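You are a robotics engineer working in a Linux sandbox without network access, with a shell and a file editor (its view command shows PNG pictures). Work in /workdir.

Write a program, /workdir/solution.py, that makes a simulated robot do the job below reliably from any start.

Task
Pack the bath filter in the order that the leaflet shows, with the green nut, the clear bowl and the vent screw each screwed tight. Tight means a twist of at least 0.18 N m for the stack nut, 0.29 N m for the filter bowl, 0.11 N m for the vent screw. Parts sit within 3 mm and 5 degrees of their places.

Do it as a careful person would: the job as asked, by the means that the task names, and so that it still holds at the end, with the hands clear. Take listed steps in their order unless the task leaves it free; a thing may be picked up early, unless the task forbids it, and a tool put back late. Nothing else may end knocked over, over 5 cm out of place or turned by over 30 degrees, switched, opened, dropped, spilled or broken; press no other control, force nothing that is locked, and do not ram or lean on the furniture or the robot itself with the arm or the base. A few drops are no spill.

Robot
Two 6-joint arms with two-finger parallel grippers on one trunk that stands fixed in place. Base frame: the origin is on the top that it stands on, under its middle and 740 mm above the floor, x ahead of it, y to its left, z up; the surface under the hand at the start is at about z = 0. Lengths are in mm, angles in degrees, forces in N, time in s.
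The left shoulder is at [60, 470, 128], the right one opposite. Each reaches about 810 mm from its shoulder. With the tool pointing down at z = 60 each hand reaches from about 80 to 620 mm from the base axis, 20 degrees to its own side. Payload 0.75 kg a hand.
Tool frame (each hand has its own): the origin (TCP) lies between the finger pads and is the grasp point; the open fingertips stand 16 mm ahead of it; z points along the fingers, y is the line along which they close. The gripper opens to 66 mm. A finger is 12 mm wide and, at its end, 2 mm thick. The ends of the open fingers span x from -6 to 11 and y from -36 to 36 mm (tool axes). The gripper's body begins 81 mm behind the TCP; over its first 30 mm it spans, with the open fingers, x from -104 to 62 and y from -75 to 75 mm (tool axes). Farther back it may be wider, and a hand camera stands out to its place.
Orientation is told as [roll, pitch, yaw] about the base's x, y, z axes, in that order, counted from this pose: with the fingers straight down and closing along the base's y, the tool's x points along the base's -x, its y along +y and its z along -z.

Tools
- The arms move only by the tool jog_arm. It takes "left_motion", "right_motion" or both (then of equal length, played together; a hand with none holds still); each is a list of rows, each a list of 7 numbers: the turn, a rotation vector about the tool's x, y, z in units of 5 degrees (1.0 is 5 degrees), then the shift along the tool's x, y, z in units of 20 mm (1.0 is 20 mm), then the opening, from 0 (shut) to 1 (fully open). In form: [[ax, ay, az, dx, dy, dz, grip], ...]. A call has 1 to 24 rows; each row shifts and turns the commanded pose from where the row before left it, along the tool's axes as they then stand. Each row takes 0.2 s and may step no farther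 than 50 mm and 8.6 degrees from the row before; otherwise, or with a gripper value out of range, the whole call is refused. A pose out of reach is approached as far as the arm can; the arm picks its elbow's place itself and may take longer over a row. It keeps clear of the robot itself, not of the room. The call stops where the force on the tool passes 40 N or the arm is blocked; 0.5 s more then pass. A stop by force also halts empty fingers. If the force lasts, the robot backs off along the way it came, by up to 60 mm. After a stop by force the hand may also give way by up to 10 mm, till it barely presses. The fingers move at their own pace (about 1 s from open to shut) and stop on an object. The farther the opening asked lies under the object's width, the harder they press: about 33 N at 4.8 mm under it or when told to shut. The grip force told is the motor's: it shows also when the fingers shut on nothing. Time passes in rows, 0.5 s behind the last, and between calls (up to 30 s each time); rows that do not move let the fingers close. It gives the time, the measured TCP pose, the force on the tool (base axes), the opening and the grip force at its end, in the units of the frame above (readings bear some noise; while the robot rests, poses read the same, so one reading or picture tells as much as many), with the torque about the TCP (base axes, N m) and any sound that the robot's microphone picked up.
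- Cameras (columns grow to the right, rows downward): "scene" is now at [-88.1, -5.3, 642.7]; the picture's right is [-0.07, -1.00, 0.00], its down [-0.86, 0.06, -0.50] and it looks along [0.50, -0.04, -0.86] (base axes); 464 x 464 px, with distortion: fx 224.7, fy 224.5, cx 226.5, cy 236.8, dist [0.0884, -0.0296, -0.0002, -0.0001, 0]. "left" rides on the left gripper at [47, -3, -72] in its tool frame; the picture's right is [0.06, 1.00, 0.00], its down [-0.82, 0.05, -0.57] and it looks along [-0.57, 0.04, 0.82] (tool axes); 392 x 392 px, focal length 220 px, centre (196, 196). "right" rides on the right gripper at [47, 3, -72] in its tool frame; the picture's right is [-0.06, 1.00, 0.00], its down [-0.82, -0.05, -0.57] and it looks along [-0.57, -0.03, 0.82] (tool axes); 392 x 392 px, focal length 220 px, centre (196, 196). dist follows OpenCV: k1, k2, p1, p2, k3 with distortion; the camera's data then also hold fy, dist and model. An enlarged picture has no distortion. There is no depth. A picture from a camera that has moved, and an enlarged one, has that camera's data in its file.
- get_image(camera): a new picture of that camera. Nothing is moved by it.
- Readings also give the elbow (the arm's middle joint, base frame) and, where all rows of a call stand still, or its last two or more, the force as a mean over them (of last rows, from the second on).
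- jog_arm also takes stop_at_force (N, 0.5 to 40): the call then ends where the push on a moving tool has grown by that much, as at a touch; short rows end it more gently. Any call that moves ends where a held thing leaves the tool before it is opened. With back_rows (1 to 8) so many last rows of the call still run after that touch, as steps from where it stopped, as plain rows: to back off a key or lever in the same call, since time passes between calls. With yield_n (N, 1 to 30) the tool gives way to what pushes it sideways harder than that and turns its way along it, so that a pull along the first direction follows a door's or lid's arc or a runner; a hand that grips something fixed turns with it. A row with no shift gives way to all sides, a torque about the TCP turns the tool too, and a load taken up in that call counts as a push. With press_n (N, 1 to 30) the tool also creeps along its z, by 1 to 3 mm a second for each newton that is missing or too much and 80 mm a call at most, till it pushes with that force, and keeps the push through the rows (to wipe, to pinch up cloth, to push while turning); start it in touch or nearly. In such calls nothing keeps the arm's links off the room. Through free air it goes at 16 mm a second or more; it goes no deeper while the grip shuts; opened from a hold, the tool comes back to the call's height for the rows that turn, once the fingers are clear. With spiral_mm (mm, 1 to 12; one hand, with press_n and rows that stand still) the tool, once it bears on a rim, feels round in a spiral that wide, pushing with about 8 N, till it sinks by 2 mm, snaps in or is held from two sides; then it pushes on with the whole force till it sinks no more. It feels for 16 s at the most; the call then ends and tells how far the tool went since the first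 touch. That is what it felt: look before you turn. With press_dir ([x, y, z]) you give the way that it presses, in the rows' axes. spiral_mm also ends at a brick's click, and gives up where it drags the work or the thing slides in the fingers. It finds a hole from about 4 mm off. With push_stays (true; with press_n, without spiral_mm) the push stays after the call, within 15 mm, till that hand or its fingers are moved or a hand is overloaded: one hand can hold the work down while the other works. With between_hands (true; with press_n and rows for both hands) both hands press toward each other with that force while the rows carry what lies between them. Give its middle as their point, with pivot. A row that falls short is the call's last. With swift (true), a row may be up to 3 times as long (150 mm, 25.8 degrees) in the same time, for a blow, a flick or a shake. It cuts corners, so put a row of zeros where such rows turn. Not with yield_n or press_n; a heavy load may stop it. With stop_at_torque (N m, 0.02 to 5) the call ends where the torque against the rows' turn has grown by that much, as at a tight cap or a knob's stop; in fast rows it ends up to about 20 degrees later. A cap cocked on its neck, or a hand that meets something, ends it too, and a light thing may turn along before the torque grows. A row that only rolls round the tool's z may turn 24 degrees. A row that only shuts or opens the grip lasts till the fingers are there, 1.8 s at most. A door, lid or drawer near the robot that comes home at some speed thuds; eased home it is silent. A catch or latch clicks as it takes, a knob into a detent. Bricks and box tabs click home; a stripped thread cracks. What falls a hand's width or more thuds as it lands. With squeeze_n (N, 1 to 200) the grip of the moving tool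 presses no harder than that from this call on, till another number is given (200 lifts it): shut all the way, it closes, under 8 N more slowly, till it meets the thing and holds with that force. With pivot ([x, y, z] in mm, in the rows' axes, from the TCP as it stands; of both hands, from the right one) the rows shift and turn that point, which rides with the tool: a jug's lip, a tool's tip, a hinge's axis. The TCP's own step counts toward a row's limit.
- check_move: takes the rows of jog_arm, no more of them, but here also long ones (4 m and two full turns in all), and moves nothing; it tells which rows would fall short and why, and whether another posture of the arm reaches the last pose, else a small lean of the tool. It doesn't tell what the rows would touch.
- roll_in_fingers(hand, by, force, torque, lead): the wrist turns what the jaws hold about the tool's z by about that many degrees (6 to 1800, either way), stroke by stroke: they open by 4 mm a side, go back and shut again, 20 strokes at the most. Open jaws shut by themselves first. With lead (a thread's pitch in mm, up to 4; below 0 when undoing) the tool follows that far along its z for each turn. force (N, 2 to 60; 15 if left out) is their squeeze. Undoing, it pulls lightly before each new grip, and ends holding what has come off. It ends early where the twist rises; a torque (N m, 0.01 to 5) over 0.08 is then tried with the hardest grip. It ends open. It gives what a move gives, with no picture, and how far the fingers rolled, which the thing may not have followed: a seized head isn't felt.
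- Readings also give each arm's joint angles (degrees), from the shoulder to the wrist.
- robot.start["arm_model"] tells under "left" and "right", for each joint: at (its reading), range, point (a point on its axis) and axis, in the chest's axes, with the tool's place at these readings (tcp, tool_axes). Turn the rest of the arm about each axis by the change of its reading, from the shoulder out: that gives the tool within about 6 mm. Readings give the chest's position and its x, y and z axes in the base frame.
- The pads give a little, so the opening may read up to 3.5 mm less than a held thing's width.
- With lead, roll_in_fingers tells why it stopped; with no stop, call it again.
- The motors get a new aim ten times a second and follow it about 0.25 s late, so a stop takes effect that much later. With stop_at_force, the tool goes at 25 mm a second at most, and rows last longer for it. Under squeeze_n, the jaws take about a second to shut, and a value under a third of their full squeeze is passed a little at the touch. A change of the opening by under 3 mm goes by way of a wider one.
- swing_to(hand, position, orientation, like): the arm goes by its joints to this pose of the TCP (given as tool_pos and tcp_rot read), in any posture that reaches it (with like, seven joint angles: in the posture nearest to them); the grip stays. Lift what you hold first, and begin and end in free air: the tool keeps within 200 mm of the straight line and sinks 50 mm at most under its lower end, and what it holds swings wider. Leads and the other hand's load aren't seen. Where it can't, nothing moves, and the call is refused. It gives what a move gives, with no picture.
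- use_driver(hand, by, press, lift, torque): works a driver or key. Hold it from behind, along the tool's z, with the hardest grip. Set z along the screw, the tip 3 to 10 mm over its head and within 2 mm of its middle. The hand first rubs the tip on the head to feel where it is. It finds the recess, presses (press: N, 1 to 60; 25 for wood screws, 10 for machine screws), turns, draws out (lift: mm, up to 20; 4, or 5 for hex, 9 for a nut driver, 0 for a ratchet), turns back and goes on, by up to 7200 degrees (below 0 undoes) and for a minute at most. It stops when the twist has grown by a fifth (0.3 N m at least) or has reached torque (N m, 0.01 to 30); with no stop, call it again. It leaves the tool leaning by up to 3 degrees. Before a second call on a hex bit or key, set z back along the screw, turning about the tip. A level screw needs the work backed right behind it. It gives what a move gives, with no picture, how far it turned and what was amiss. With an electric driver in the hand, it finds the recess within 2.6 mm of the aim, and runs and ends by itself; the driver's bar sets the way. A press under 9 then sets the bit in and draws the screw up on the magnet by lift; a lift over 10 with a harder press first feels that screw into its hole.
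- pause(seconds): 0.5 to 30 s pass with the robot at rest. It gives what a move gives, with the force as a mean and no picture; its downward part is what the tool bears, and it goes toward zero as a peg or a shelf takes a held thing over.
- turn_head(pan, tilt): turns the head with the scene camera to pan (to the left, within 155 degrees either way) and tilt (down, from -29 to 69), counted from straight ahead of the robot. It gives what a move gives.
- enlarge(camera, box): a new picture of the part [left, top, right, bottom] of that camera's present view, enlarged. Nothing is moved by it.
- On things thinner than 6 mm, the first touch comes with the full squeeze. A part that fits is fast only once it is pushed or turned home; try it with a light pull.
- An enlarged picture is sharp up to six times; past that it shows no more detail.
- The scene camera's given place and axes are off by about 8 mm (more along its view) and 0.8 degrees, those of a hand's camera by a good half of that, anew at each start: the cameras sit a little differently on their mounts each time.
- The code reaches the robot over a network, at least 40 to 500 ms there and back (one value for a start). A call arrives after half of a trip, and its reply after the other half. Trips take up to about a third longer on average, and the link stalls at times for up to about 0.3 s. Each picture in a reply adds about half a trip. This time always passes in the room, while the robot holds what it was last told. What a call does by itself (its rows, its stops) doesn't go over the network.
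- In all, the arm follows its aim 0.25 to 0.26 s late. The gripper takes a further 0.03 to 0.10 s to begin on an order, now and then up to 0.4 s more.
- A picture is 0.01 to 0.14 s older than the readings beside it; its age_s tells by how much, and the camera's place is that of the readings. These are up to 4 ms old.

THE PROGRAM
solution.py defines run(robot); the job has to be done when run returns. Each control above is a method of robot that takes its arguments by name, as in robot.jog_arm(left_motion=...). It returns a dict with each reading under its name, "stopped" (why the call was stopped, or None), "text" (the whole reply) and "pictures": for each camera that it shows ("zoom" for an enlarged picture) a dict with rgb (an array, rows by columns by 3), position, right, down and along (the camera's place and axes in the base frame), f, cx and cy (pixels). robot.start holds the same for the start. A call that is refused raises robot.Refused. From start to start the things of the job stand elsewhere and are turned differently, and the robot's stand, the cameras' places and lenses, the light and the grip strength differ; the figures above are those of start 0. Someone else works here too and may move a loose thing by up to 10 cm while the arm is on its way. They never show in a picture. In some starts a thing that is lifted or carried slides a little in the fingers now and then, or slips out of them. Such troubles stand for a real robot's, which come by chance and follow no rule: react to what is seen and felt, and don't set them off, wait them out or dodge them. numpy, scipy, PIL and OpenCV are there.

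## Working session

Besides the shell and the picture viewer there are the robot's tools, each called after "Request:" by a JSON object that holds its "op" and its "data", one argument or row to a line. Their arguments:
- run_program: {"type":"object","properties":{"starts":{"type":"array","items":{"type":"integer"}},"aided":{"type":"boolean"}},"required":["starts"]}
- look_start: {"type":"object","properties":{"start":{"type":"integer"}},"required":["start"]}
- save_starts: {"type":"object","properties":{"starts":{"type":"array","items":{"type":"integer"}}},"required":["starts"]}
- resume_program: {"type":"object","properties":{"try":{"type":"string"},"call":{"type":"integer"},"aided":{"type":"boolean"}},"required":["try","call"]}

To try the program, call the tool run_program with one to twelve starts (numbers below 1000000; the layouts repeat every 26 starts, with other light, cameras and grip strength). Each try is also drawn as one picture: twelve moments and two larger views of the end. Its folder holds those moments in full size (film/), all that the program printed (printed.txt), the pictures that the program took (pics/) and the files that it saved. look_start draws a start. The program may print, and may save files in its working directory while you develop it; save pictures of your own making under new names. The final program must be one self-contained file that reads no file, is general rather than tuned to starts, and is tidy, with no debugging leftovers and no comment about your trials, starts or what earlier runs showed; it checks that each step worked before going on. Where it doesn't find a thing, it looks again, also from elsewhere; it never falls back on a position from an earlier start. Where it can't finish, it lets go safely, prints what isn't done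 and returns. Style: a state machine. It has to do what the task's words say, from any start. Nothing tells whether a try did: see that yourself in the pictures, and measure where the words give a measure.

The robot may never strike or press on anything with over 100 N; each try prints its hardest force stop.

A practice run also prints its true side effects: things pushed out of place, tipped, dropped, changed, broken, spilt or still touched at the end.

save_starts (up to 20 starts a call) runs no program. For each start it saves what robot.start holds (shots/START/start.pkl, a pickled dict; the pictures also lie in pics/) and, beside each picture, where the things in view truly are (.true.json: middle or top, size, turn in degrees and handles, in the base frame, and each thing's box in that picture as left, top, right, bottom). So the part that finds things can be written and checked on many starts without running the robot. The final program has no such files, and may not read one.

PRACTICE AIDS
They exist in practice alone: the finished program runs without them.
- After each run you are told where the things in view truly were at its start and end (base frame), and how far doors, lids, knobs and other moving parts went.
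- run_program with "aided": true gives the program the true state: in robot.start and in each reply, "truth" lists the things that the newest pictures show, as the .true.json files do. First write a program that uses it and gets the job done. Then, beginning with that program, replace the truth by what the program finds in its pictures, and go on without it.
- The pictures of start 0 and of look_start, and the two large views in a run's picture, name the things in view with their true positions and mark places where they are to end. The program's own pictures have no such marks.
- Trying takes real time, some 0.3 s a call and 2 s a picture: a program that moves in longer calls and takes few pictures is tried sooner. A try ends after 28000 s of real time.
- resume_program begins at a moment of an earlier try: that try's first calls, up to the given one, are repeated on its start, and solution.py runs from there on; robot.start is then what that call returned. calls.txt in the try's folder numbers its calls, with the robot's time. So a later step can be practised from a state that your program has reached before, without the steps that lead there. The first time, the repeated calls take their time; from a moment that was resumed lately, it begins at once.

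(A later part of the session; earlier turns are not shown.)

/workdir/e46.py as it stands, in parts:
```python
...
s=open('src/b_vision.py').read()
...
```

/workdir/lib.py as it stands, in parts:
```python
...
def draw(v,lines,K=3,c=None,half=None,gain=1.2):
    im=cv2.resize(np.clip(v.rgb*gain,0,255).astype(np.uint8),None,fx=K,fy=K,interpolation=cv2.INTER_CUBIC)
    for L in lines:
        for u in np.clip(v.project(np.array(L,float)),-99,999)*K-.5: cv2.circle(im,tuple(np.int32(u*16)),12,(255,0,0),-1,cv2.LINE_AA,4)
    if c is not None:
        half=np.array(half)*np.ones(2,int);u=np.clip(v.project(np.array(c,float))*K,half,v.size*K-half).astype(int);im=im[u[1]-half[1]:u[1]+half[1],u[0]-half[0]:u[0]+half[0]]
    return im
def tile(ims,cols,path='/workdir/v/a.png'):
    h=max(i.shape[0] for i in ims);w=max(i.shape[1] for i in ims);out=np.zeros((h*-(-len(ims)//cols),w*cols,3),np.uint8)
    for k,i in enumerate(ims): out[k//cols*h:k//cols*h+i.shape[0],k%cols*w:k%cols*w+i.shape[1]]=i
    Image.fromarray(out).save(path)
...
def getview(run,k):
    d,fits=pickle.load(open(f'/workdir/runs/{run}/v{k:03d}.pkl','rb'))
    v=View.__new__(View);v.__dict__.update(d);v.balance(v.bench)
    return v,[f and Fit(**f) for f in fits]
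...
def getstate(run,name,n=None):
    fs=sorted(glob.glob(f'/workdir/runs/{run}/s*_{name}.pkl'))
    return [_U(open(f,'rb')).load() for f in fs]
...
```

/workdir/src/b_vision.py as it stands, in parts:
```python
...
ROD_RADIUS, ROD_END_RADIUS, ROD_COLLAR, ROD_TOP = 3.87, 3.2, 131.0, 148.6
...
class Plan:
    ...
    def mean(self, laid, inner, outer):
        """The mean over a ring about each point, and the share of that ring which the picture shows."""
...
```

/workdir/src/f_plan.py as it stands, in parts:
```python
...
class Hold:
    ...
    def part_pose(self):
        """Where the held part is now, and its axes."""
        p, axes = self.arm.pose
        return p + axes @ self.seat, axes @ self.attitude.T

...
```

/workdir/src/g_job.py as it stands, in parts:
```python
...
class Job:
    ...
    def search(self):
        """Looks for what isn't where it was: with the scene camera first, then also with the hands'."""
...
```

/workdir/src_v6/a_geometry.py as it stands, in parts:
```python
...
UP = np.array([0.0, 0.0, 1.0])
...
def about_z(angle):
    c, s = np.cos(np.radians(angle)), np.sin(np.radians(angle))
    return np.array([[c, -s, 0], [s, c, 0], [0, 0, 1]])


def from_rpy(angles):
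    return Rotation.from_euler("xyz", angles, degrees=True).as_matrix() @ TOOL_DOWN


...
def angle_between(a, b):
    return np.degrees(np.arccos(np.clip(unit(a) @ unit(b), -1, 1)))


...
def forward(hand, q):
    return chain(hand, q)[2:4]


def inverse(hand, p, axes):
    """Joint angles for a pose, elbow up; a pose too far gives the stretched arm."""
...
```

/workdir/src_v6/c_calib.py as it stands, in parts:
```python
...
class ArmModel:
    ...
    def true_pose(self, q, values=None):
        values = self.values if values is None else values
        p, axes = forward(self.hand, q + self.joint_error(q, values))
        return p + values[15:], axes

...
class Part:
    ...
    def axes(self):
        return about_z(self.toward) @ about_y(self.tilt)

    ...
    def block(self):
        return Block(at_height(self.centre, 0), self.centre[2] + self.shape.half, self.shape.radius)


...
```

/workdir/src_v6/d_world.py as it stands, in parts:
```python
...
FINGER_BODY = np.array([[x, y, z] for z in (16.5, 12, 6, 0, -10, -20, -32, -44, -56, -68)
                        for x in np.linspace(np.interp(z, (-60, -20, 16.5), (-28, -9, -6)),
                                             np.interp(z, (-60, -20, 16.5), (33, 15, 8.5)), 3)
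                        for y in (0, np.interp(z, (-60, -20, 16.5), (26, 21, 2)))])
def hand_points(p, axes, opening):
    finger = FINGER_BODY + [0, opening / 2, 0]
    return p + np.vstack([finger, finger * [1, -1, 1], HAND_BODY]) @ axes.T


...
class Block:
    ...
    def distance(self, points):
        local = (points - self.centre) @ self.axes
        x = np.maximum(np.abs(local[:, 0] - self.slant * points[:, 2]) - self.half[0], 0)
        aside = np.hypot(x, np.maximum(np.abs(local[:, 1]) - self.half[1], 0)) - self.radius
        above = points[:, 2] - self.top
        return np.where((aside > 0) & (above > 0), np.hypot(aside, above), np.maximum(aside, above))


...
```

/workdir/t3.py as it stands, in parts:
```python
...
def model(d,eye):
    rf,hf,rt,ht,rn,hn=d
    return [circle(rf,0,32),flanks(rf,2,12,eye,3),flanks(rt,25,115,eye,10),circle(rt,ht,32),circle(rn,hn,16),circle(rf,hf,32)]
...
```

View /workdir/v/b.png

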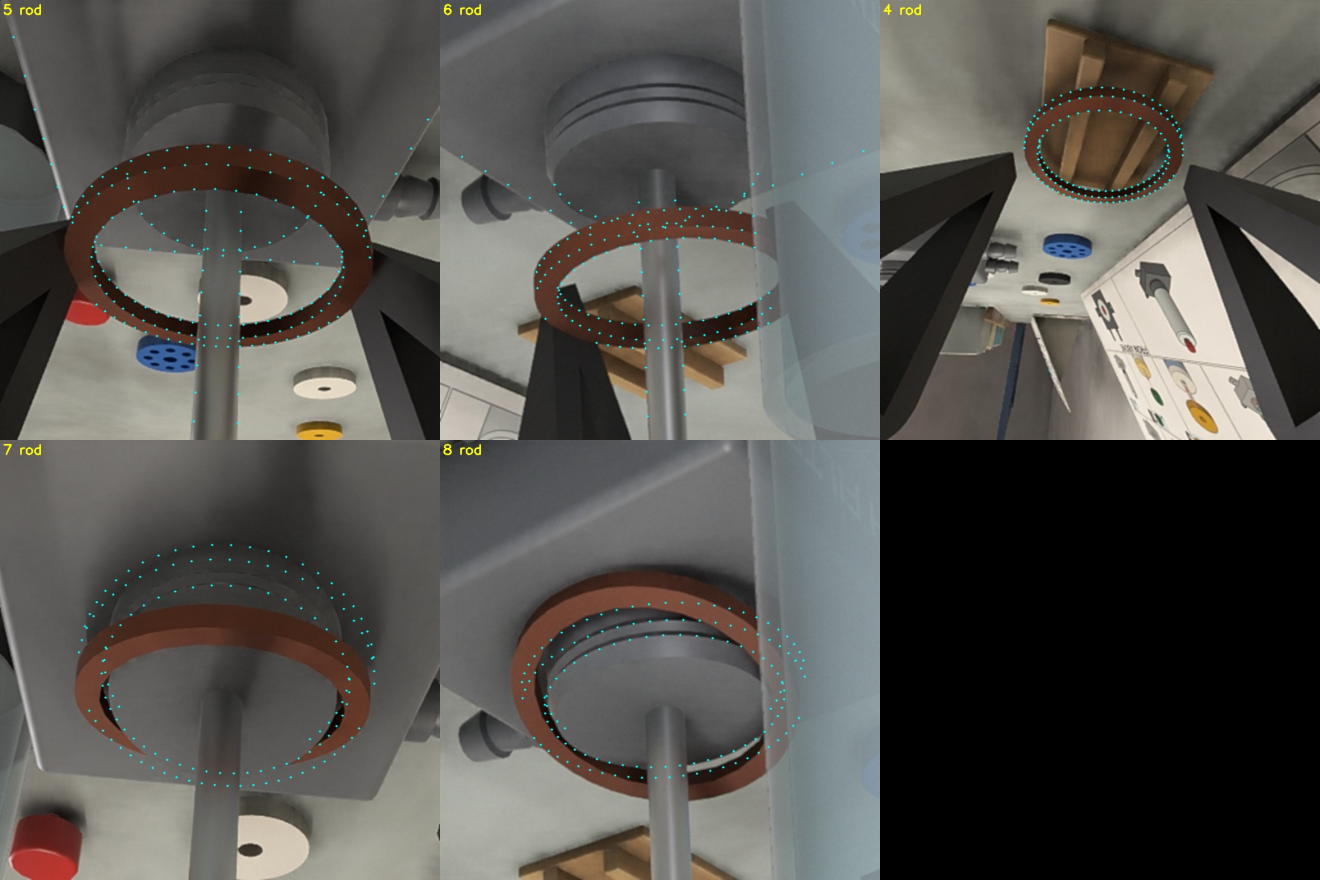

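View /workdir/v/a.png

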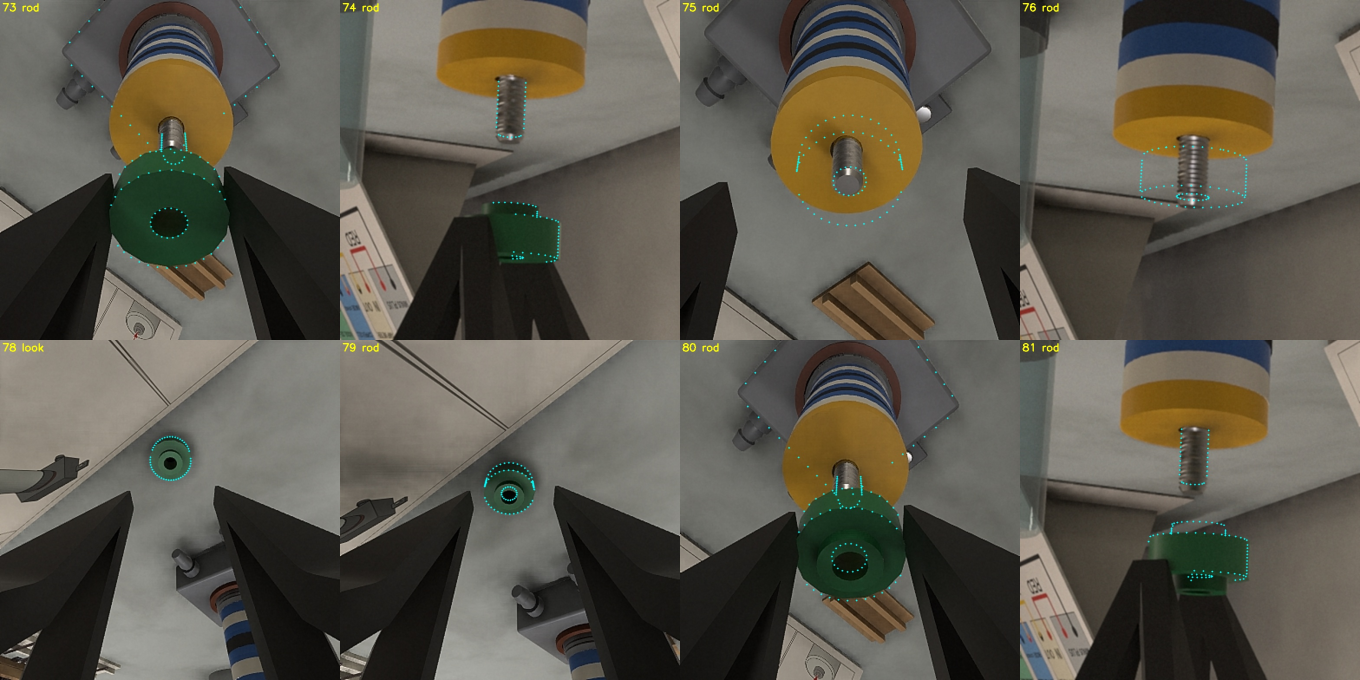

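```bash
cd /workdir && cat > t34.py <<'E'
from lib import *
import re
run='047_start164'
job,_,n=getstate(run,'lower')[0]
arm=job.hold.arm;p,axes=arm.pose
print('true',p,'read',forward(arm.hand,arm.q)[0],'lean',angle_between(axes[:,2],-UP),'heading',job.heading,'part',job.hold.part_pose()[0],'seat',job.hold.seat)
pts=hand_points(p,axes,arm.opening);print('lowest',pts[pts[:,2].argmin()])
b=[q for q in job.world.parts if q.kind=='filter bowl'][0];d=b.block().distance(pts);print('bowl',b.centre,d.min(),pts[d.argmin()],(pts[d.argmin()]-p)@axes)
print('rod top in tool',(job.world.head.centre+ROD_TOP*UP-p)@axes,'nipple',(b.centre+65*UP-p)@axes)
print('values',arm.model.values)
own,f=getview(run,5);side,_=getview(run,6)
P,A=own.tool;fp=hand_points(P,A,own.opening)[:2*len(FINGER_BODY)]
tile([draw(v,[fp],2) for v in (own,side)],2)
E
python3 t34.py; ls runs/047_start164/film; for r in runs/04[57]*; do awk '/== lower 0/{f=1;next} /== release 0/{f=0} f{printf "%s ", $NF}' $r/log.txt; grep -m1 held $r/log.txt | cut -c13-70; done
```

```text
true [363.14   5.76  50.52] read [363.1   0.2  45.7] lean 28.443261668244467 heading -87.03935095533646 part [362.7    2.67  40.88] seat [ 1.9  -0.55  9.93]
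lowest [392.67   7.34  31.67]
bowl [289.24 -32.75  65.  ] 15.294114204688842 [310.35   5.96 112.7 ] [-26.1  -53.25 -56.  ]
rod top in tool [-49.34  -1.29 -84.81] nipple [-66.96 -77.05 -53.29]
values [ 0.97 -0.08 -0.03 -1.43  1.   -2.39 -0.04 -0.   -0.01 -4.71  0.48 -0.08  0.36 -0.05 -0.02 -3.51  1.56  0.49]
00_0s.png
01_12s.png
02_36s.png
03_60s.png
04_78s.png
05_99s.png
06_125s.png
07_151s.png
08_182s.png
09_233s.png
10_277s.png
11_319s.png
-2.27] -2.17] held 56.10 ([ 0.01 -0.39  0.5 ], 1.13, 0.81, 0.60)
-1.18] -1.14] held 56.00 ([ 0.11  0.91 -2.42], 1.36, 0.79, 0.66)
-3.03] -2.93] -2.57] -2.46] held 56.20 ([-1.39 -0.97  1.9 ], 0.39, 0.80, 0.58)
] held 54.90 ([ 5.1   0.6  -1.61], 1.63, 0.81, 0.64)
-3.75] -3.48] -3.53] -3.35] -3.74] -3.57] -3.65] -3.35] ] -3.48] -3.44] -3.32] -3.81] -3.65] held 56.20 ([-0.64 -0.05  2.42], 0.92, 0.80, 0.72)
-5.46] -5.67] -5.64] -5.52] -5.68] -5.55] -5.66] held 56.30 ([-1.99 -0.28  1.81], 0.88, 0.77, 0.47)
-5.19] -3.71] -2.31] held 55.20 ([ 3.02 -2.51 -2.38], 1.07, 0.77, 0.51)
-3.39] -3.28] ] -3.39] -3.38] -3.38] -3.09] -3.09] -3.48] -3.37] -3.08] -2.97] -3.38] -3.28] held 55.70 ([-2.29  0.43  1.2 ], 1.50, 0.76, 0.51)
-3.67] -3.67] -3.88] -3.98] -3.55] -3.55] -3.56] -3.55] -3.74] -3.54] -3.64] -3.73] -3.77] -3.76] held 56.00 ([-1.99  0.39  2.69], 0.54, 0.77, 0.73)
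-2.04] -1.93] held 55.60 ([-0.58 -0.43  0.81], 0.33, 0.76, 0.68)
] held 55.70 ([ 2.14 -1.04 -1.44], 1.51, 0.81, 0.64)
-2.16] -2.06] held 55.20 ([-1.52 -1.    4.72], 0.78, 0.75, 0.58)
-1.82] ] held 56.00 ([ 0.28 -0.29  0.76], 0.96, 0.78, 0.52)
-2.12] -2.13] held 56.10 ([-2.91 -0.35  0.74], 0.42, 0.75, 0.57)
-2.39] -2.39] held 56.20 ([0.51 0.01 0.58], 1.30, 0.82, 0.62)
-0.22] held 55.10 ([ 5.91  0.01 -0.73], 0.92, 0.82, 0.69)
-1.13] -1.14] held 55.80 ([-0.41 -0.01 -0.  ], 1.91, 0.80, 0.49)
0.38] held 55.20 ([ 5.91 -0.06 -2.41], 0.15, 0.82, 0.54)
-3.11] -2.81] -3.22] -3.21] -3.36] -3.37] -3.25] -3.15] -3.09] -3.11] -2.94] -2.96] -3.05] -3.01] held 56.20 ([-2.95  0.68  0.66], 0.56, 0.79, 0.69)
-3.25] -3.14] -6.36] -2.94] -3.04] -3.05] -3.04] -3.35] -3.35] -3.14] -3.14] -2.84] -2.85] held 54.90 ([-1.93  0.49  1.32], 2.98, 0.75, 0.52)
0.12] held 55.40 ([ 6.58 -0.05  0.28], 0.35, 0.85, 0.56)
-5.53] -5.54] -5.39] -5.39] -5.36] -5.16] -5.41] held 55.50 ([-1.34 -0.97  3.13], 1.58, 0.86, 0.50)
-0.75] held 55.60 ([-0.59 -1.19 -0.99], 0.32, 0.77, 0.58)
-4.39] -3.17] -2.97] -3.01] -2.63] held 56.00 ([ 1.31  0.94 -0.  ], 1.06, 0.78, 0.63)
```

View /workdir/v/a.png

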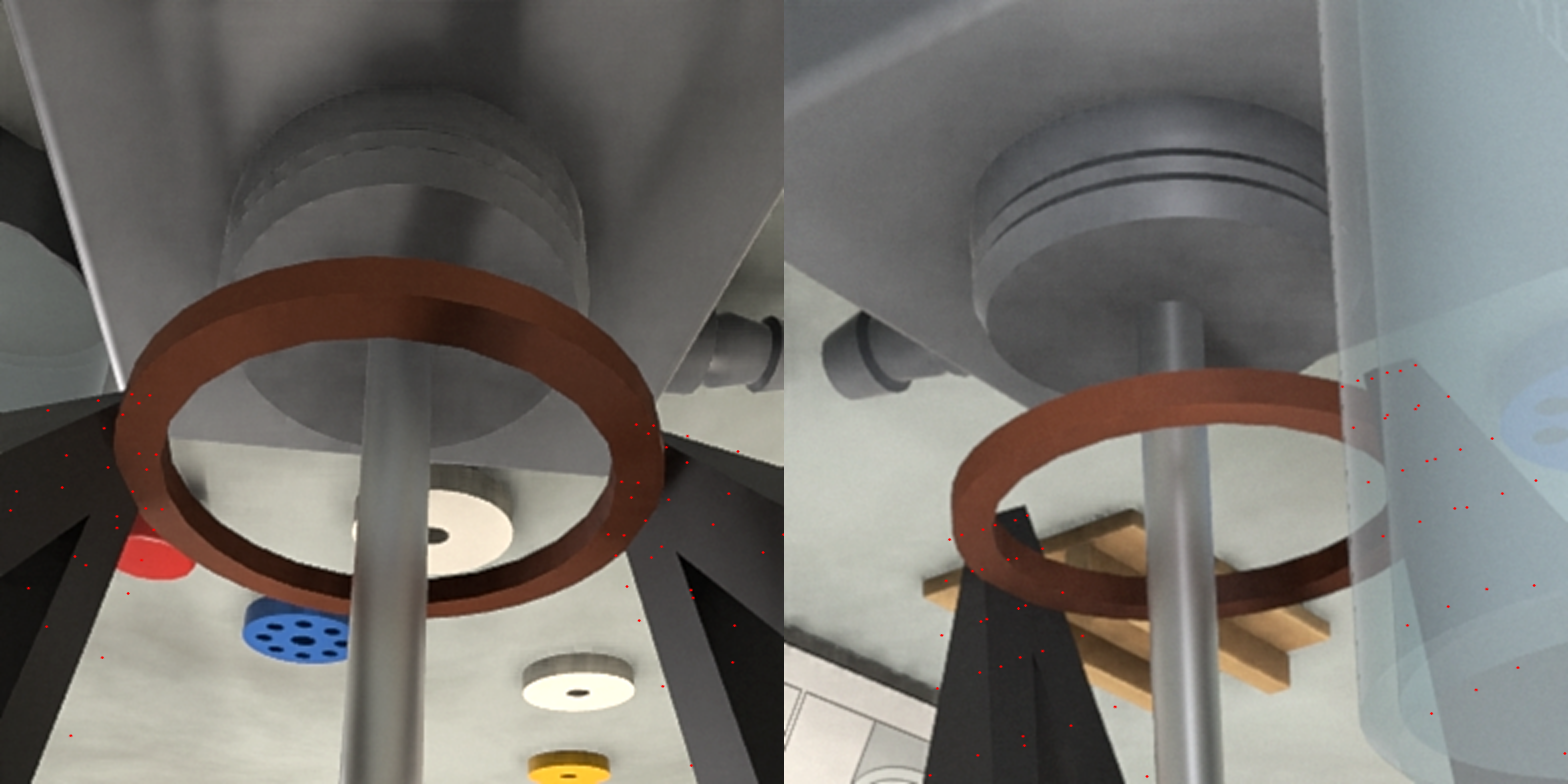

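```bash
cd /workdir && cat > t35.py <<'E'
from lib import *
import re
for run in sorted(glob.glob('/workdir/runs/04[457]_start*')):
    run=os.path.basename(run)
    S=[s for s in getstate(run,'lower') if s[0].done==0]
    if not S: continue
    job,_,n=S[-1]
    n2=min(s[2] for s in getstate(run,'release') if s[2]>n)
    arm=job.hold.arm;rows=[]
    for l in open(f'/workdir/runs/{run}/replies.txt'):
        k=int(l.split()[0])
        if n<k<=n2:
            m=re.search(r'_tool_pos=(\[.*?\]) \w+_tcp_rot=(\[.*?\]) \w+_force=(\[.*?\])',l)
            if not m: continue
            p,axes=arm.model.true_pose(inverse(arm.hand,np.array(eval(m.group(1))),from_rpy(eval(m.group(2)))))
            rows.append((p[2],hand_points(p,axes,arm.opening)[:,2].min(),*((job.world.head.centre+ROD_TOP*UP-p)@axes),eval(m.group(3))[2],(p+axes@job.hold.seat)[2]-1.8,angle_between(axes[:,2],-UP)))
    rows=np.array(rows);r=rows[rows[:,0].argmin()]
    print(run[4:],arm.hand[0],len(rows),'tips %.1f rod %s F %.0f ring %.1f lean %.1f'%(r[1],r[2:5].round(1),rows[:,5].max(),r[6],r[7]),'seat',job.hold.seat.round(1),'cam',arm.model.values[9:12].round(1))
E
python3 t35.py
```

```text
start104 l 3 tips 30.2 rod [-52.    2.4 -84.3] F 3 ring 35.6 lean 29.1 seat [ 2.1  0.  12.8] cam [ 2.  -4.4  0.5]
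start105 r 1 tips 29.4 rod [-59.1   2.5 -81.9] F 0 ring 32.9 lean 28.7 seat [-3.2  0.1 17.3] cam [ 8.6  4.7 -1.4]
start106 l 1 tips 29.7 rod [-55.9   0.3 -83.5] F -0 ring 33.8 lean 29.2 seat [-0.6  0.7 15. ] cam [-3.1  1.2  3.1]
start107 l 3 tips 30.1 rod [-51.5   0.2 -85.6] F 4 ring 35.0 lean 29.1 seat [ 2.8 -0.5 12.2] cam [ 2.3 -1.3  2.1]
start108 l 3 tips 30.5 rod [-52.7   1.5 -84. ] F 3 ring 35.8 lean 29.6 seat [ 1.8  0.3 12.8] cam [-4.2  3.4  0.3]
start109 l 22 tips 30.0 rod [-51.4  -4.  -84.8] F 13 ring 37.6 lean 29.1 seat [ 1.  -1.5 11. ] cam [-0.   4.3 -0. ]
start110 l 3 tips 31.4 rod [-52.4   0.3 -83.7] F 3 ring 35.9 lean 29.1 seat [ 1.6  0.2 13.1] cam [ 8.   0.3 -5.2]
start111 l 3 tips 30.6 rod [-51.1   0.7 -85.1] F 2 ring 36.0 lean 29.3 seat [ 3.3 -0.2 11.5] cam [-3.  -2.   0.6]
start112 l 14 tips 32.5 rod [-47.5  -1.5 -85.2] F 18 ring 41.2 lean 29.3 seat [ 2.8 -0.6  7.8] cam [ 6.   2.3 -7.4]
start113 l 3 tips 31.3 rod [-50.6   2.7 -84.3] F 2 ring 35.3 lean 28.5 seat [ 2.5  0.  13.7] cam [ 3.7  3.5 -2. ]
start114 l 3 tips 31.1 rod [-51.   -0.7 -84.8] F 2 ring 36.6 lean 28.8 seat [ 1.5 -0.4 12.1] cam [-2.5  1.9 -1.5]
start115 l 3 tips 30.7 rod [-60.2  -2.5 -78.6] F 1 ring 35.5 lean 34.5 seat [ 3.3 -0.4 12.8] cam [-0.9  0.7  1.7]
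start116 l 3 tips 30.5 rod [-52.4   0.9 -84.3] F 4 ring 36.1 lean 29.2 seat [ 1.6 -0.4 12.3] cam [-2.2  6.6 11. ]
start117 l 3 tips 30.0 rod [-53.8  -2.8 -83.6] F 3 ring 35.1 lean 29.0 seat [ 1.4  0.2 13.4] cam [-4.  -2.   6.5]
start118 l 7 tips 30.3 rod [-50.8  -0.5 -85.7] F 15 ring 36.5 lean 29.0 seat [ 2.  -0.4 11.2] cam [ 2.7 -3.9 -1.2]
start119 l 1 tips 29.3 rod [-57.4  -2.8 -82.4] F 0 ring 33.3 lean 29.0 seat [-1.7  0.4 16.5] cam [ 0.3 -3.5  0.7]
start120 r 28 tips 30.7 rod [-51.9  -0.8 -84.8] F 25 ring 37.2 lean 29.2 seat [ 1.3  0.  11. ] cam [-0.5 -2.1  2.5]
start121 l 14 tips 32.4 rod [-49.7  -0.2 -83.8] F 19 ring 39.5 lean 29.6 seat [ 2.4 -0.4 10.1] cam [-1.9  0.4 11. ]
start122 l 5 tips 32.3 rod [-52.   -2.6 -83. ] F 8 ring 33.5 lean 27.8 seat [ 3.5 -0.2 15.7] cam [  8.1  -0.2 -11.2]
start123 r 28 tips 31.7 rod [-49.6   1.3 -84.5] F 24 ring 37.0 lean 28.8 seat [ 3.8 -0.  11.5] cam [0.1 1.3 2.5]
start124 r 28 tips 30.2 rod [-52.7   0.5 -84.7] F 20 ring 37.3 lean 29.5 seat [ 1.9  0.2 10.1] cam [-5.8 -1.3 -0.3]
start125 r 3 tips 30.2 rod [-51.4  -0.2 -85.7] F 3 ring 35.9 lean 29.1 seat [ 1.9 -0.3 11.6] cam [ 2.7 -0.1  4.9]
start131 r 1 tips 31.2 rod [-53.6   2.7 -82.4] F 1 ring 34.7 lean 28.8 seat [ 0.9 -0.4 15.5] cam [ 3.9  3.7 -7.1]
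start138 l 3 tips 36.3 rod [-50.5  -0.3 -79.1] F 3 ring 35.7 lean 30.1 seat [ 5.2 -0.4 17. ] cam [ 0.1 -0.9 -4.7]
start140 l 3 tips 29.9 rod [-51.4   0.7 -85.6] F 4 ring 35.7 lean 28.6 seat [ 1.5 -0.4 12.1] cam [-1.7 -2.7 -0.3]
start141 l 3 tips 30.9 rod [-49.3  -0.1 -85.8] F 4 ring 36.1 lean 29.3 seat [ 4.3 -0.2 11. ] cam [ 3.8 -2.2 -5.5]
start142 l 3 tips 30.8 rod [-52.4  -1.  -83.9] F 5 ring 36.3 lean 29.0 seat [ 1.2 -0.3 12.8] cam [-0.8 -0.7 -3.3]
start143 l 1 tips 30.1 rod [-56.8   1.8 -82.2] F 0 ring 34.2 lean 28.8 seat [-2.9  0.  16.5] cam [-2.2 -4.   1.1]
start144 l 3 tips 30.1 rod [-50.8  -4.5 -84.7] F 1 ring 35.1 lean 28.8 seat [ 2.7 -0.2 13.3] cam [-5.1  2.3  3.2]
start145 l 1 tips 31.2 rod [-56.8   0.7 -81.6] F 0 ring 33.6 lean 28.4 seat [-2.6  0.1 17.8] cam [ 4.5 -3.8  1.3]
start146 r 28 tips 30.7 rod [-52.3  -0.2 -84.5] F 27 ring 36.8 lean 29.8 seat [ 2.8  0.6 10.7] cam [-6.  -3.8  2.8]
start149 r 26 tips 30.8 rod [-49.3   0.8 -86. ] F 18 ring 36.8 lean 28.0 seat [ 2.2  0.3 11.1] cam [ 1.8 -0.8  2.6]
start157 r 1 tips 29.0 rod [-58.2   1.2 -83. ] F 0 ring 33.9 lean 28.9 seat [-4.2  0.3 16.2] cam [ 3.8 -0.8  9.3]
start164 l 14 tips 31.4 rod [-48.4  -3.7 -85.2] F 19 ring 39.2 lean 28.5 seat [ 1.9 -0.5  9.9] cam [-4.7  0.5 -0.1]
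start173 l 1 tips 30.2 rod [-52.3   0.  -85. ] F 1 ring 34.7 lean 28.8 seat [ 2.1 -0.1 12.9] cam [-6.   3.3 -0.9]
start174 l 9 tips 30.9 rod [-53.7   2.5 -83. ] F 9 ring 36.6 lean 29.1 seat [ 0.6  0.4 12.8] cam [-2.3 -0.6  0.8]
```

```bash
cd /workdir && cat > t36.py <<'E'
from lib import *
import re
rows={}
for run in sorted(glob.glob('/workdir/runs/04[457]_start*')):
    st=None
    for l in open(run+'/log.txt'):
        w=l.split()
        if len(w)<3: continue
        num=lambda key:[float(x) for x in re.findall(r'-?\d+\.?\d*',l.split(key,1)[1])]
        if w[2]=='choose': head=float(w[-3]);kind=w[3];hand=w[5];first=True
        elif w[2]=='==': st=w[3]
        elif w[2]=='rod' and st=='grasp' and '(' in l: g=np.array(num('rod')[:3])@about_z(head)
        elif w[2]=='shut': sh=np.array(num('shut')[1:4])@about_z(head)
        elif w[2]=='held' and first and '(' in l:
            first=False;h=np.array(num('held')[1:4]);rows.setdefault(kind,[]).append(np.r_[g,sh,h])
            if kind=='seal': print(os.path.basename(run)[4:],hand[0],'fit',g,'shut',sh,'held',h,'held-shut',h-sh)
for k,r in rows.items():
    r=np.array(r);e=r[:,6:]-r[:,3:6]
    print(k,len(r),'fit z %.2f+-%.2f'%(r[:,2].mean(),r[:,2].std()),'shut z %.2f+-%.2f'%(r[:,5].mean(),r[:,5].std()),'held',r[:,6:].mean(0),r[:,6:].std(0),'corr z %.2f x %.2f'%(np.corrcoef(r[:,2],e[:,2])[0,1],np.corrcoef(r[:,2],e[:,0])[0,1]),'slope',np.polyfit(r[:,2],e[:,2],1),np.polyfit(r[:,2],e[:,0],1))
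E
python3 t36.py
```

```text
start104 l fit [-0.64  0.02 -0.03] shut [-0.23  0.66  1.31] held [-0.66  0.35 -0.3 ] held-shut [-0.43 -0.31 -1.61]
start105 r fit [ 1.54 -0.12 -2.44] shut [0.09 0.29 1.89] held [ 6.17  0.21 -0.76] held-shut [ 6.08 -0.08 -2.65]
start106 l fit [ 0.46  0.05 -1.23] shut [0.88 1.85 1.22] held [ 3.45  0.93 -0.94] held-shut [ 2.57 -0.92 -2.16]
start107 l fit [-0.14 -0.07  0.24] shut [-0.08 -0.16  1.03] held [-1.53 -0.54  0.2 ] held-shut [-1.45 -0.38 -0.83]
start108 l fit [ 0.01 -0.07 -0.16] shut [0.02 0.32 1.79] held [-0.09  0.32 -0.32] held-shut [-0.11 -0.   -2.11]
start109 l fit [-2.24  0.42  1.75] shut [ 0.3  -0.39  1.4 ] held [-0.36 -1.37  2.62] held-shut [-0.66 -0.98  1.22]
start110 l fit [-1.9   0.23 -0.32] shut [0.09 0.02 0.48] held [ 0.19 -1.15 -0.48] held-shut [ 0.1  -1.17 -0.96]
start111 l fit [-1.18  0.06  1.37] shut [-0.09 -0.24  0.49] held [-1.58 -0.01  0.54] held-shut [-1.49  0.23  0.05]
start112 l fit [-3.33  0.06  3.06] shut [ 0.57 -0.4   2.01] held [-3.11 -1.09  3.21] held-shut [-3.68 -0.69  1.2 ]
start113 l fit [ 0.81 -0.35 -0.84] shut [-1.24  0.22  1.52] held [-0.34  0.57 -0.91] held-shut [ 0.9   0.35 -2.43]
start114 l fit [-1.2   0.29  0.65] shut [0.56 1.14 1.89] held [-0.05 -0.76  0.4 ] held-shut [-0.61 -1.9  -1.49]
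start115 l fit [-1.27  0.23  1.51] shut [-0.68 -0.8  -0.45] held [-1.93 -0.24 -1.86] held-shut [-1.25  0.56 -1.41]
start116 l fit [-0.5  -0.14  0.17] shut [0.76 0.46 1.65] held [ 0.01 -0.39  0.5 ] held-shut [-0.75 -0.85 -1.15]
start117 l fit [-0.01  0.19 -0.81] shut [-0.2   1.07  2.25] held [ 0.11  0.91 -2.42] held-shut [ 0.31 -0.16 -4.67]
start118 l fit [-2.19 -0.19  1.83] shut [1.13 0.55 1.81] held [-1.39 -0.97  1.9 ] held-shut [-2.52 -1.52  0.09]
start119 l fit [ 0.87 -0.13 -1.1 ] shut [1.03 1.12 0.65] held [ 5.1   0.6  -1.61] held-shut [ 4.07 -0.52 -2.26]
start120 r fit [-1.32 -0.42  0.76] shut [0.82 0.07 2.68] held [-0.64 -0.05  2.42] held-shut [-1.46 -0.12 -0.26]
start121 l fit [-2.44 -0.2   1.9 ] shut [0.38 0.05 1.7 ] held [-1.99 -0.28  1.81] held-shut [-2.37 -0.33  0.11]
start122 l fit [-0.13  0.34  0.14] shut [-0.12 -0.39  0.41] held [ 3.02 -2.51 -2.38] held-shut [ 3.14 -2.12 -2.79]
start123 r fit [-3.23 -0.01  2.84] shut [-0.58 -0.    0.36] held [-2.29  0.43  1.2 ] held-shut [-1.71  0.43  0.84]
start124 r fit [-1.9  -0.21  1.71] shut [0.79 0.82 1.74] held [-1.99  0.39  2.69] held-shut [-2.78 -0.43  0.95]
start125 r fit [-0.82  0.02  0.89] shut [ 0.63 -0.65  1.3 ] held [-0.58 -0.43  0.81] held-shut [-1.21  0.22 -0.49]
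start131 r fit [ 0.98 -0.49 -1.5 ] shut [-1.09  1.58 -0.67] held [ 2.14 -1.04 -1.44] held-shut [ 3.23 -2.62 -0.77]
start138 l fit [-3.43  0.18  2.98] shut [0.93 0.67 3.65] held [-1.52 -1.    4.72] held-shut [-2.45 -1.67  1.07]
start138 l fit [-0.6   0.42  0.35] shut [-0.8  -4.16 -0.33] held [-0.87 -0.7  -1.69] held-shut [-0.07  3.46 -1.36]
start140 l fit [-0.88 -0.23  0.86] shut [0.92 0.4  2.25] held [ 0.28 -0.29  0.76] held-shut [-0.64 -0.69 -1.49]
start141 l fit [-2.07 -0.33  1.85] shut [-0.46  0.19  0.25] held [-2.91 -0.35  0.74] held-shut [-2.45 -0.54  0.49]
start142 l fit [-1.16 -0.4   0.53] shut [ 0.99 -1.05  1.47] held [0.51 0.01 0.58] held-shut [-0.48  1.06 -0.89]
start143 l fit [ 0.19 -0.32 -1.16] shut [0.35 0.37 1.22] held [ 5.91  0.01 -0.73] held-shut [ 5.56 -0.36 -1.95]
start144 l fit [-1.72 -0.04  1.42] shut [ 0.41 -1.54 -0.22] held [-0.41 -0.01 -0.  ] held-shut [-0.82  1.53  0.22]
start145 l fit [ 0.83  0.04 -1.12] shut [ 0.42 -0.41  0.2 ] held [ 5.91 -0.06 -2.41] held-shut [ 5.49  0.35 -2.61]
start146 r fit [-1.03 -0.09  1.28] shut [ 0.17 -0.02  1.75] held [-2.95  0.68  0.66] held-shut [-3.12  0.7  -1.09]
start149 r fit [-2.5  -0.01  2.5 ] shut [-0.59  0.56  0.77] held [-1.93  0.49  1.32] held-shut [-1.34 -0.07  0.55]
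start157 r fit [ 0.85  0.07 -1.68] shut [ 0.29 -0.75  2.84] held [ 6.58 -0.05  0.28] held-shut [ 6.29  0.7  -2.56]
start164 l fit [-2.61  0.35  2.48] shut [ 1.21 -0.06  1.87] held [-1.34 -0.97  3.13] held-shut [-2.55 -0.91  1.26]
start173 l fit [-1.79  0.18  1.2 ] shut [ 0.66 -1.12  0.96] held [-0.59 -1.19 -0.99] held-shut [-1.25 -0.07 -1.95]
start174 l fit [ 0.03  0.07 -0.17] shut [0.87 0.54 2.03] held [ 1.31  0.94 -0.  ] held-shut [ 0.44  0.4  -2.03]
seal 37 fit z 0.59+-1.40 shut z 1.27+-0.94 held [ 0.26 -0.23  0.3 ] [2.67 0.75 1.68] corr z 0.82 x -0.86 slope [ 0.81 -1.45] [-1.63  0.97]
grid 177 fit z -0.92+-0.95 shut z 0.10+-1.02 held [ 0.53 -0.04 -0.21] [1.93 0.67 1.42] corr z 0.55 x -0.51 slope [0.86 0.48] [-0.96 -0.29]
felt 104 fit z 0.09+-0.83 shut z -0.02+-0.88 held [ 0.08 -0.09 -0.77] [1.81 0.55 1.26] corr z 0.50 x -0.69 slope [ 0.75 -0.82] [-1.35  0.3 ]
carbon 70 fit z -0.73+-0.79 shut z 0.12+-1.06 held [ 0.59 -0.02 -0.75] [1.7  0.62 1.37] corr z 0.42 x -0.60 slope [ 0.83 -0.26] [-1.26 -0.17]
press 34 fit z -1.21+-0.73 shut z 0.12+-0.68 held [ 0.83 -0.12 -1.1 ] [2.06 0.5  1.15] corr z 0.47 x -0.70 slope [ 0.76 -0.3 ] [-1.63 -0.99]
stack 35 fit z -0.78+-1.13 shut z 1.31+-1.14 held [ 0.84 -0.05  0.87] [1.19 0.52 2.17] corr z 0.58 x -0.41 slope [0.85 0.23] [-0.36  0.18]
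filter 32 fit z -0.49+-1.07 shut z 1.14+-0.89 held [-0.2  -0.14  4.23] [1.17 0.43 1.89] corr z 0.16 x -0.26 slope [0.28 3.22] [-0.3  -0.41]
vent 32 fit z -4.23+-0.97 shut z 1.11+-1.33 held [ 1.28 -0.07 -0.63] [1.28 0.71 2.05] corr z 0.16 x -0.40 slope [ 0.22 -0.81] [-0.36 -0.66]
```

```bash
cd /workdir && for r in runs/04[457]*; do echo -n "${r:5}: "; awk '/== insert 12/{f=1} /== screw 12/{f=0} /== release 12/{f=0} f&&/entered|started|pull/{$1="";$2="";printf "%s", $0}' $r/log.txt | sed 's/entered/E/g; s/started/S/g; s/  */ /g' | cut -c1-230; echo; done | grep -v '^$'; sed -n 519,524p runs/047_start157/replies.txt | cut -c1-260
```

```text
044_start104:  E [ 0.28 -0.13 7.83] S 149.47 10.19 [ 0.5 1.01 10.19] True 0.04
044_start105: 
044_start106:  E [-0.49 0.39 5.44] S 150.15 10.79 [ 0.56 0.25 10.79] True -0.02
044_start107:  E [0.38 0.24 8.01] S 149.77 8.67 [ 0.8 -0.45 8.67] True 0.06
044_start108:  E [ 0.02 -0.6 8.98] S 149.41 11.26 [ 0.59 -0.23 11.26] True 0.04
044_start109:  E [0.49 0.02 7.45] S 149.45 10.91 [ 0.99 1.51 10.91] True 0.01
044_start110:  E [-0.1 0.01 5.79] S 150.04 7.47 [ 0.92 -0.13 7.47] True -0.01
044_start111:  E [-0.01 0.25 6.43] S 149.39 8.83 [-0.19 -0.6 8.83] True 0.06
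044_start112:  E [-0.15 -0.03 8.48] S 149.76 9.74 [0.86 0.74 9.74] True 0.06
044_start113:  E [ 0.43 -0.09 6.76] S 149.66 9.99 [0.58 0.49 9.99] True 0.01
044_start114:  E [-0.26 0.6 5.94] S 149.53 10.31 [-0.09 0.46 10.31] True 0.04
044_start115:  E [-0.31 0.01 4.02] S 149.43 10.09 [ 0.72 0.25 10.09] True 0.06
045_start116:  E [-0.44 0.05 7.33] S 150.01 10.71 [ 0.9 -0.23 10.71] True 0.08
045_start117:  E [0.15 0.12 9.65] S 149.78 10.47 [ 0.41 0.34 10.47] True 0.07
045_start118:  E [ 0.08 -1.03 9.34] S 149.25 9.73 [-1.1 -0.62 9.73] True 0.06
045_start119:  E [ 0.93 -0.44 7.71] S 149.42 10.62 [ 0.02 0.31 10.62] True 0.05
045_start120:  E [-0.24 -0.25 5.46] S 149.44 10.01 [ 0.78 0.24 10.01] True 0.03
045_start121:  E [-0.41 -0.36 4.44] S 149.40 9.65 [-0.02 0.3 9.65] True 0.03
045_start122:  E [ 0.75 -0.48 8.49] S 149.79 11.40 [-0.76 0.06 11.4 ] True 0.03
045_start123:  E [ 0.28 -0.01 6.14] S 149.40 12.94 [ 1.94 1.23 12.94] True 0.05
045_start124:  E [ 0.42 -0.21 8.23] S 149.88 11.63 [ 0.27 -0. 11.63] True 0.07
045_start125:  E [0.6 0.01 6.38] S 149.57 9.84 [ 0.52 -0.35 9.84] True 0.01
045_start131:  E [-0.26 0.66 -0.84] pull 3.23 [-4.2 -4.5 -5.1] S 149.46 -0.06 [-7.21 -1.96 -3.3 ] False -0.02 E [-0.24 0.91 1.92] S 149.66 10.58 [-0.9 0.14 10.58] True 0.04
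045_start138:  E [0.12 0.03 9.52] S 149.70 10.21 [ 1.53 0.54 10.21] True 0.04
047_start140:  E [-0.1 -0.01 5.57] S 149.60 8.46 [ 0.69 -1.23 8.46] True 0.02
047_start141:  E [-0.21 -0.17 4.72] S 149.75 11.33 [ 1.1 1.18 11.33] True 0.02
047_start142:  E [-0.48 0.28 6.55] S 149.85 9.95 [ 0.16 -0.21 9.95] True 0.00
047_start143:  E [0.19 0.03 9.11] S 149.76 9.86 [0.11 0.15 9.86] True 0.05
047_start144:  E [ 0.3 -1.08 8.47] S 149.45 9.24 [-0.37 -1.09 9.24] True 0.04
047_start145:  E [-0.37 0.2 4.51] S 149.74 10.02 [ 0.15 -0.14 10.02] True 0.06
047_start146:  E [ 0.01 -0.29 5.56] S 149.76 10.56 [ 0.12 0.65 10.56] True 0.03
047_start149:  E [0.9 0.18 7.1 ] S 149.76 9.27 [0.74 0.09 9.27] True 0.01
047_start157:  E [-0.96 -0.26 -1.09] S 149.96 6.96 [-7. -0.98 6.96] True 0.04 E [0.07 0.22 4.31] S 149.82 14.62 [-0.82 -0.83 14.62] True 0.05
047_start164: 
047_start173:  E [-0.64 -1.96 -0.72] pull 4.16 [2.1 2.5 0.9] S 149.88 -1.08 [-3.13 -8.1 -5.27] False 0.04 E [-0.61 0.03 5.93] S 149.48 9.76 [ 0.56 -0.1 9.76] True 0.09
047_start174:  E [0.5 0.26 7.13] S 149.55 10.63 [ 0.17 0.06 10.63] True 0.01
519 jog_arm {'right_motion': 1} right_tool_pos=[316.2, -153.6, 184.1] right_tcp_rot=[0.6, 1.5, 53.5] right_force=[1.4, 2.7, 4.8] right_moment=[-0.34, 0.08, 0.0] right_width=27.0 right_grip_force=20.7 right_joint angles=[50.7, 10.6, 0.0, 84.8, 0.5, 86.2, -2.8]
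520 jog_arm {'right_motion': 2} right_tool_pos=[316.0, -153.9, 174.2] right_tcp_rot=[0.6, 1.6, 53.1] right_force=[0.7, 2.5, 5.3] right_moment=[-0.29, 0.08, 0.08] right_width=27.0 right_grip_force=20.9 right_joint angles=[50.7, 10.8, 0.0, 86.4, 0.5, 84.5, -2.5]
521 jog_arm {'right_motion': 5} right_tool_pos=[316.5, -153.2, 171.7] right_tcp_rot=[0.4, 0.0, 52.8] right_force=[4.8, 5.9, 13.9] right_moment=[-0.2, 0.24, -0.02] right_width=27.0 right_grip_force=20.8 right_joint angles=[50.8, 10.0, 0.0, 88.0, 0.4, 82.1, -2.1
522 jog_arm {'right_motion': 24, 'stop_at_torque': 0.3} right_tool_pos=[322.3, -155.3, 164.5] right_tcp_rot=[0.6, 0.6, -88.0] right_force=[5.8, 2.2, 12.5] right_moment=[-0.34, 0.12, 0.09] right_width=25.1 right_grip_force=21.3 right_joint angles=[50.2, 10.0, 0
523 jog_arm {'right_motion': 2, 'stop_at_torque': 0.3} right_tool_pos=[322.5, -154.8, 163.5] right_tcp_rot=[0.6, 0.9, -99.7] right_force=[6.5, 5.2, 13.7] right_moment=[-0.26, 0.13, 0.04] right_width=25.1 right_grip_force=22.0 right_joint angles=[50.2, 10.0, 0.
524 jog_arm {'right_motion': 1} right_tool_pos=[322.5, -154.6, 163.6] right_tcp_rot=[0.6, 0.9, -100.0] right_force=[-3.1, -3.6, -2.8] right_moment=[0.24, -0.12, -0.03] right_width=25.1 right_grip_force=21.3 right_joint angles=[50.2, 10.0, 0.0, 89.6, 0.0, 79.3,
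```

```bash
cd /workdir && for r in runs/04[457]*; do echo -n "${r:5}: "; awk '/== insert 14/{f=1} /== screw 14/{f=0} /== release 14/{f=0} f&&/entered|started|pull|STOP/{$1="";$2="";printf "%s", $0}' $r/log.txt | sed 's/entered/E/g; s/started/S/g; s/  */ /g' | cut -c1-230; echo; done | grep -v '^$'
```

```text
044_start104:  E [0.38 0.44 0.91] pull -0.02 [-0.2 -0.9 -4.3] pull 0.08 [-12.5 -16. -15.6] S 149.53 1.58 [1.39 0.26 1.5 ] True -0.00
044_start105: 
044_start106:  E [1. 0.38 1.49] pull 0.00 [ -9.1 -12.1 -12.3] pull 0.01 [-15.4 -22.2 -17.9] S 149.49 1.74 [1.3 0.64 1.72] True 0.00
044_start107:  E [-0.23 -0.64 0.79] pull 0.00 [ 2. 4.6 -1.6] pull 0.10 [-12.7 -23.9 -18.4] S 149.97 1.24 [0.7 0.21 1.13] True -0.01
044_start108:  E [-0.04 -0.04 2.58] pull 0.10 [-13.8 23.8 -16.9] S 150.10 3.06 [ 0.43 -1. 2.96] True -0.01
044_start109:  E [0.32 0.29 2.46] pull -0.13 [7.2 8.5 5. ] pull 0.05 [-16.5 -21.5 -17.9] S 150.13 2.79 [1.43 1.08 2.74] True 0.01
044_start110:  E [ 0.48 -0.38 1.17] pull 0.04 [-13.9 -22.2 -16.8] S 149.73 1.88 [-0.91 -0.26 1.85] True -0.02
044_start111:  E [-0.37 -0.82 0.62] pull 0.10 [ 1.5 1.7 -2.9] pull 0.11 [-14.9 -22.3 -18. ] S 149.86 1.32 [-0.48 0.11 1.21] True 0.00
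044_start112:  E [ 0.29 -0.34 0.67] pull 0.11 [-13.8 -23.1 -16.8] S 149.78 2.71 [-0.64 -0.58 2.61] True 0.01
044_start113:  E [0.62 0.28 1.32] pull 0.09 [ -9.8 -12.2 -11. ] pull 0.09 [-16.8 -22.7 -19.1] S 149.90 1.89 [0.36 0.52 1.8 ] True 0.01
044_start114:  E [0.6 0.35 1.13] pull 0.10 [-12.7 -16.6 -15.1] S 149.84 1.49 [ 0.42 -0.21 1.39] True 0.01
044_start115:  E [0.2 0.38 1.87] pull 0.10 [-7. -9.4 -7.7] pull 0.07 [-11.9 -14.6 -9.9] S 149.53 2.10 [0.67 0.02 2.03] True 0.05
045_start116:  E [-0.46 -0.24 2.43] pull 0.12 [-13.2 -26.2 -19.2] S 149.54 2.82 [0.42 0.27 2.7 ] True -0.01
045_start117:  E [ 0.03 -0.23 1.18] pull 0.14 [ -8.3 -11.9 -9.5] pull 0.16 [-17.6 -25.4 -18.3] S 149.68 1.91 [ 0.28 -0.17 1.76] True 0.02
045_start118:  E [-0.34 -0.58 0.83] pull -0.02 [-4.3 -8.3 -7.4] pull 0.08 [-10.3 -17.6 -15.3] S 149.23 1.13 [-0.2 -0.06 1.05] True 0.03
045_start119:  E [ 0.2 -0.33 1.8 ] pull 0.06 [ -9.1 -11.9 -8.8] pull 0.14 [-19.6 -26.3 -18.5] S 149.96 2.36 [-0.17 0.23 2.22] True -0.07
045_start120:  E [0.18 0.33 2.11] pull 0.00 [-10.1 -12.8 -15.9] pull 0.06 [-5.7 -7.6 -9.6] S 149.75 2.54 [1.45 0.27 2.48] True -0.01
045_start121:  E [-0.22 0.49 2.19] pull 0.01 [ -7.5 -10.6 -9.4] pull 0.01 [-18.4 -24.6 -20.5] S 149.49 2.52 [-0.06 0.34 2.5 ] True -0.03
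045_start122:  E [0.79 0.15 2.31] pull -0.00 [ 4.8 6. -0.1] pull 0.10 [-11.4 -13.5 -13.6] S 150.00 3.01 [-0.52 -0.28 2.91] True -0.01
045_start123:  E [0.29 0.44 2.62] pull 0.11 [-13.3 -13.7 -16.3] S 150.08 3.61 [2.51 0.82 3.5 ] True 0.02
045_start124:  E [0.15 0.23 2.46] pull 0.11 [-13.9 -16.9 -17. ] S 149.48 2.41 [0.71 0.69 2.3 ] True -0.00
045_start125:  E [0.3 0.19 0.93] pull 0.04 [ -9.7 -8.5 -14. ] pull 0.14 [-15.3 -12.9 -21.3] S 149.17 1.39 [ 0.18 -0.13 1.26] True -0.04
045_start131:  E [ 0.22 -0.38 2.8 ] pull 0.09 [ -8. -8.4 -17. ] pull 0.06 [-10.6 -13.3 -17. ] S 149.75 3.44 [-2.03 2.07 3.39] True -0.03
045_start138: 
047_start140:  jog_arm stopped in row 1 (right hand): the force on the tool passed its limit at 40 N (the readings are from after the stop); the commanded pose is now the measured one E [-0.1 0.5 0.87] pull 0.10 [ -9.3 -12.5 -11.2] pull 0.00 [ 
047_start141:  E [ 0.03 -0.35 2.57] pull 0.06 [-16.3 -22. -16.7] S 149.78 2.91 [0.6 0.91 2.86] True 0.06
047_start142:  E [ 0.05 -0.45 2.02] pull -0.00 [ -7.4 -13.4 -9.6] pull 0.11 [-12. -24.8 -17. ] S 149.68 2.61 [-0.38 0.61 2.51] True 0.03
047_start143:  E [0.1 0.01 0.45] pull 0.14 [-11.9 -15.4 -10.3] pull 0.14 [-15.9 -22.3 -14.8] S 149.81 0.88 [ 0.33 -0.02 0.74] True -0.01
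047_start144:  E [-0.03 -0.4 0.94] pull -0.02 [-1.7 -4.1 -5.1] pull 0.08 [ -9.9 -18.4 -14.1] S 149.44 1.37 [ 0.05 -0.66 1.28] True -0.06
047_start145:  E [-0.21 0.99 1.49] pull 0.10 [-2.8 -2.7 -3.2] pull 0.20 [-15.9 -23. -17.8] S 149.57 2.12 [0.94 0.02 1.92] True 0.02
047_start146:  E [ 0.1 -0.25 1.55] pull 0.10 [ -7.8 -9.3 -13.7] pull 0.09 [-10.2 -13. -16.4] S 149.87 2.07 [0.32 0.36 1.98] True 0.02
047_start149:  E [-0.12 0.19 1.4 ] pull 0.10 [ -8.2 -8.4 -12.2] pull 0.10 [ -9.4 -11.2 -14.3] S 149.87 2.12 [1.46 0.27 2.02] True -0.00
047_start157: 
047_start164: 
047_start173:  E [0.13 0.07 1.54] pull 0.11 [-16.7 -24.4 -17.3] S 149.83 1.95 [ 0.59 -0.14 1.85] True -0.00
047_start174:  E [ 0.1 -0.03 2.22] pull 0.09 [-19.9 -24.5 -19. ] S 149.47 2.97 [-0.8 0.08 2.87] True -0.02
```

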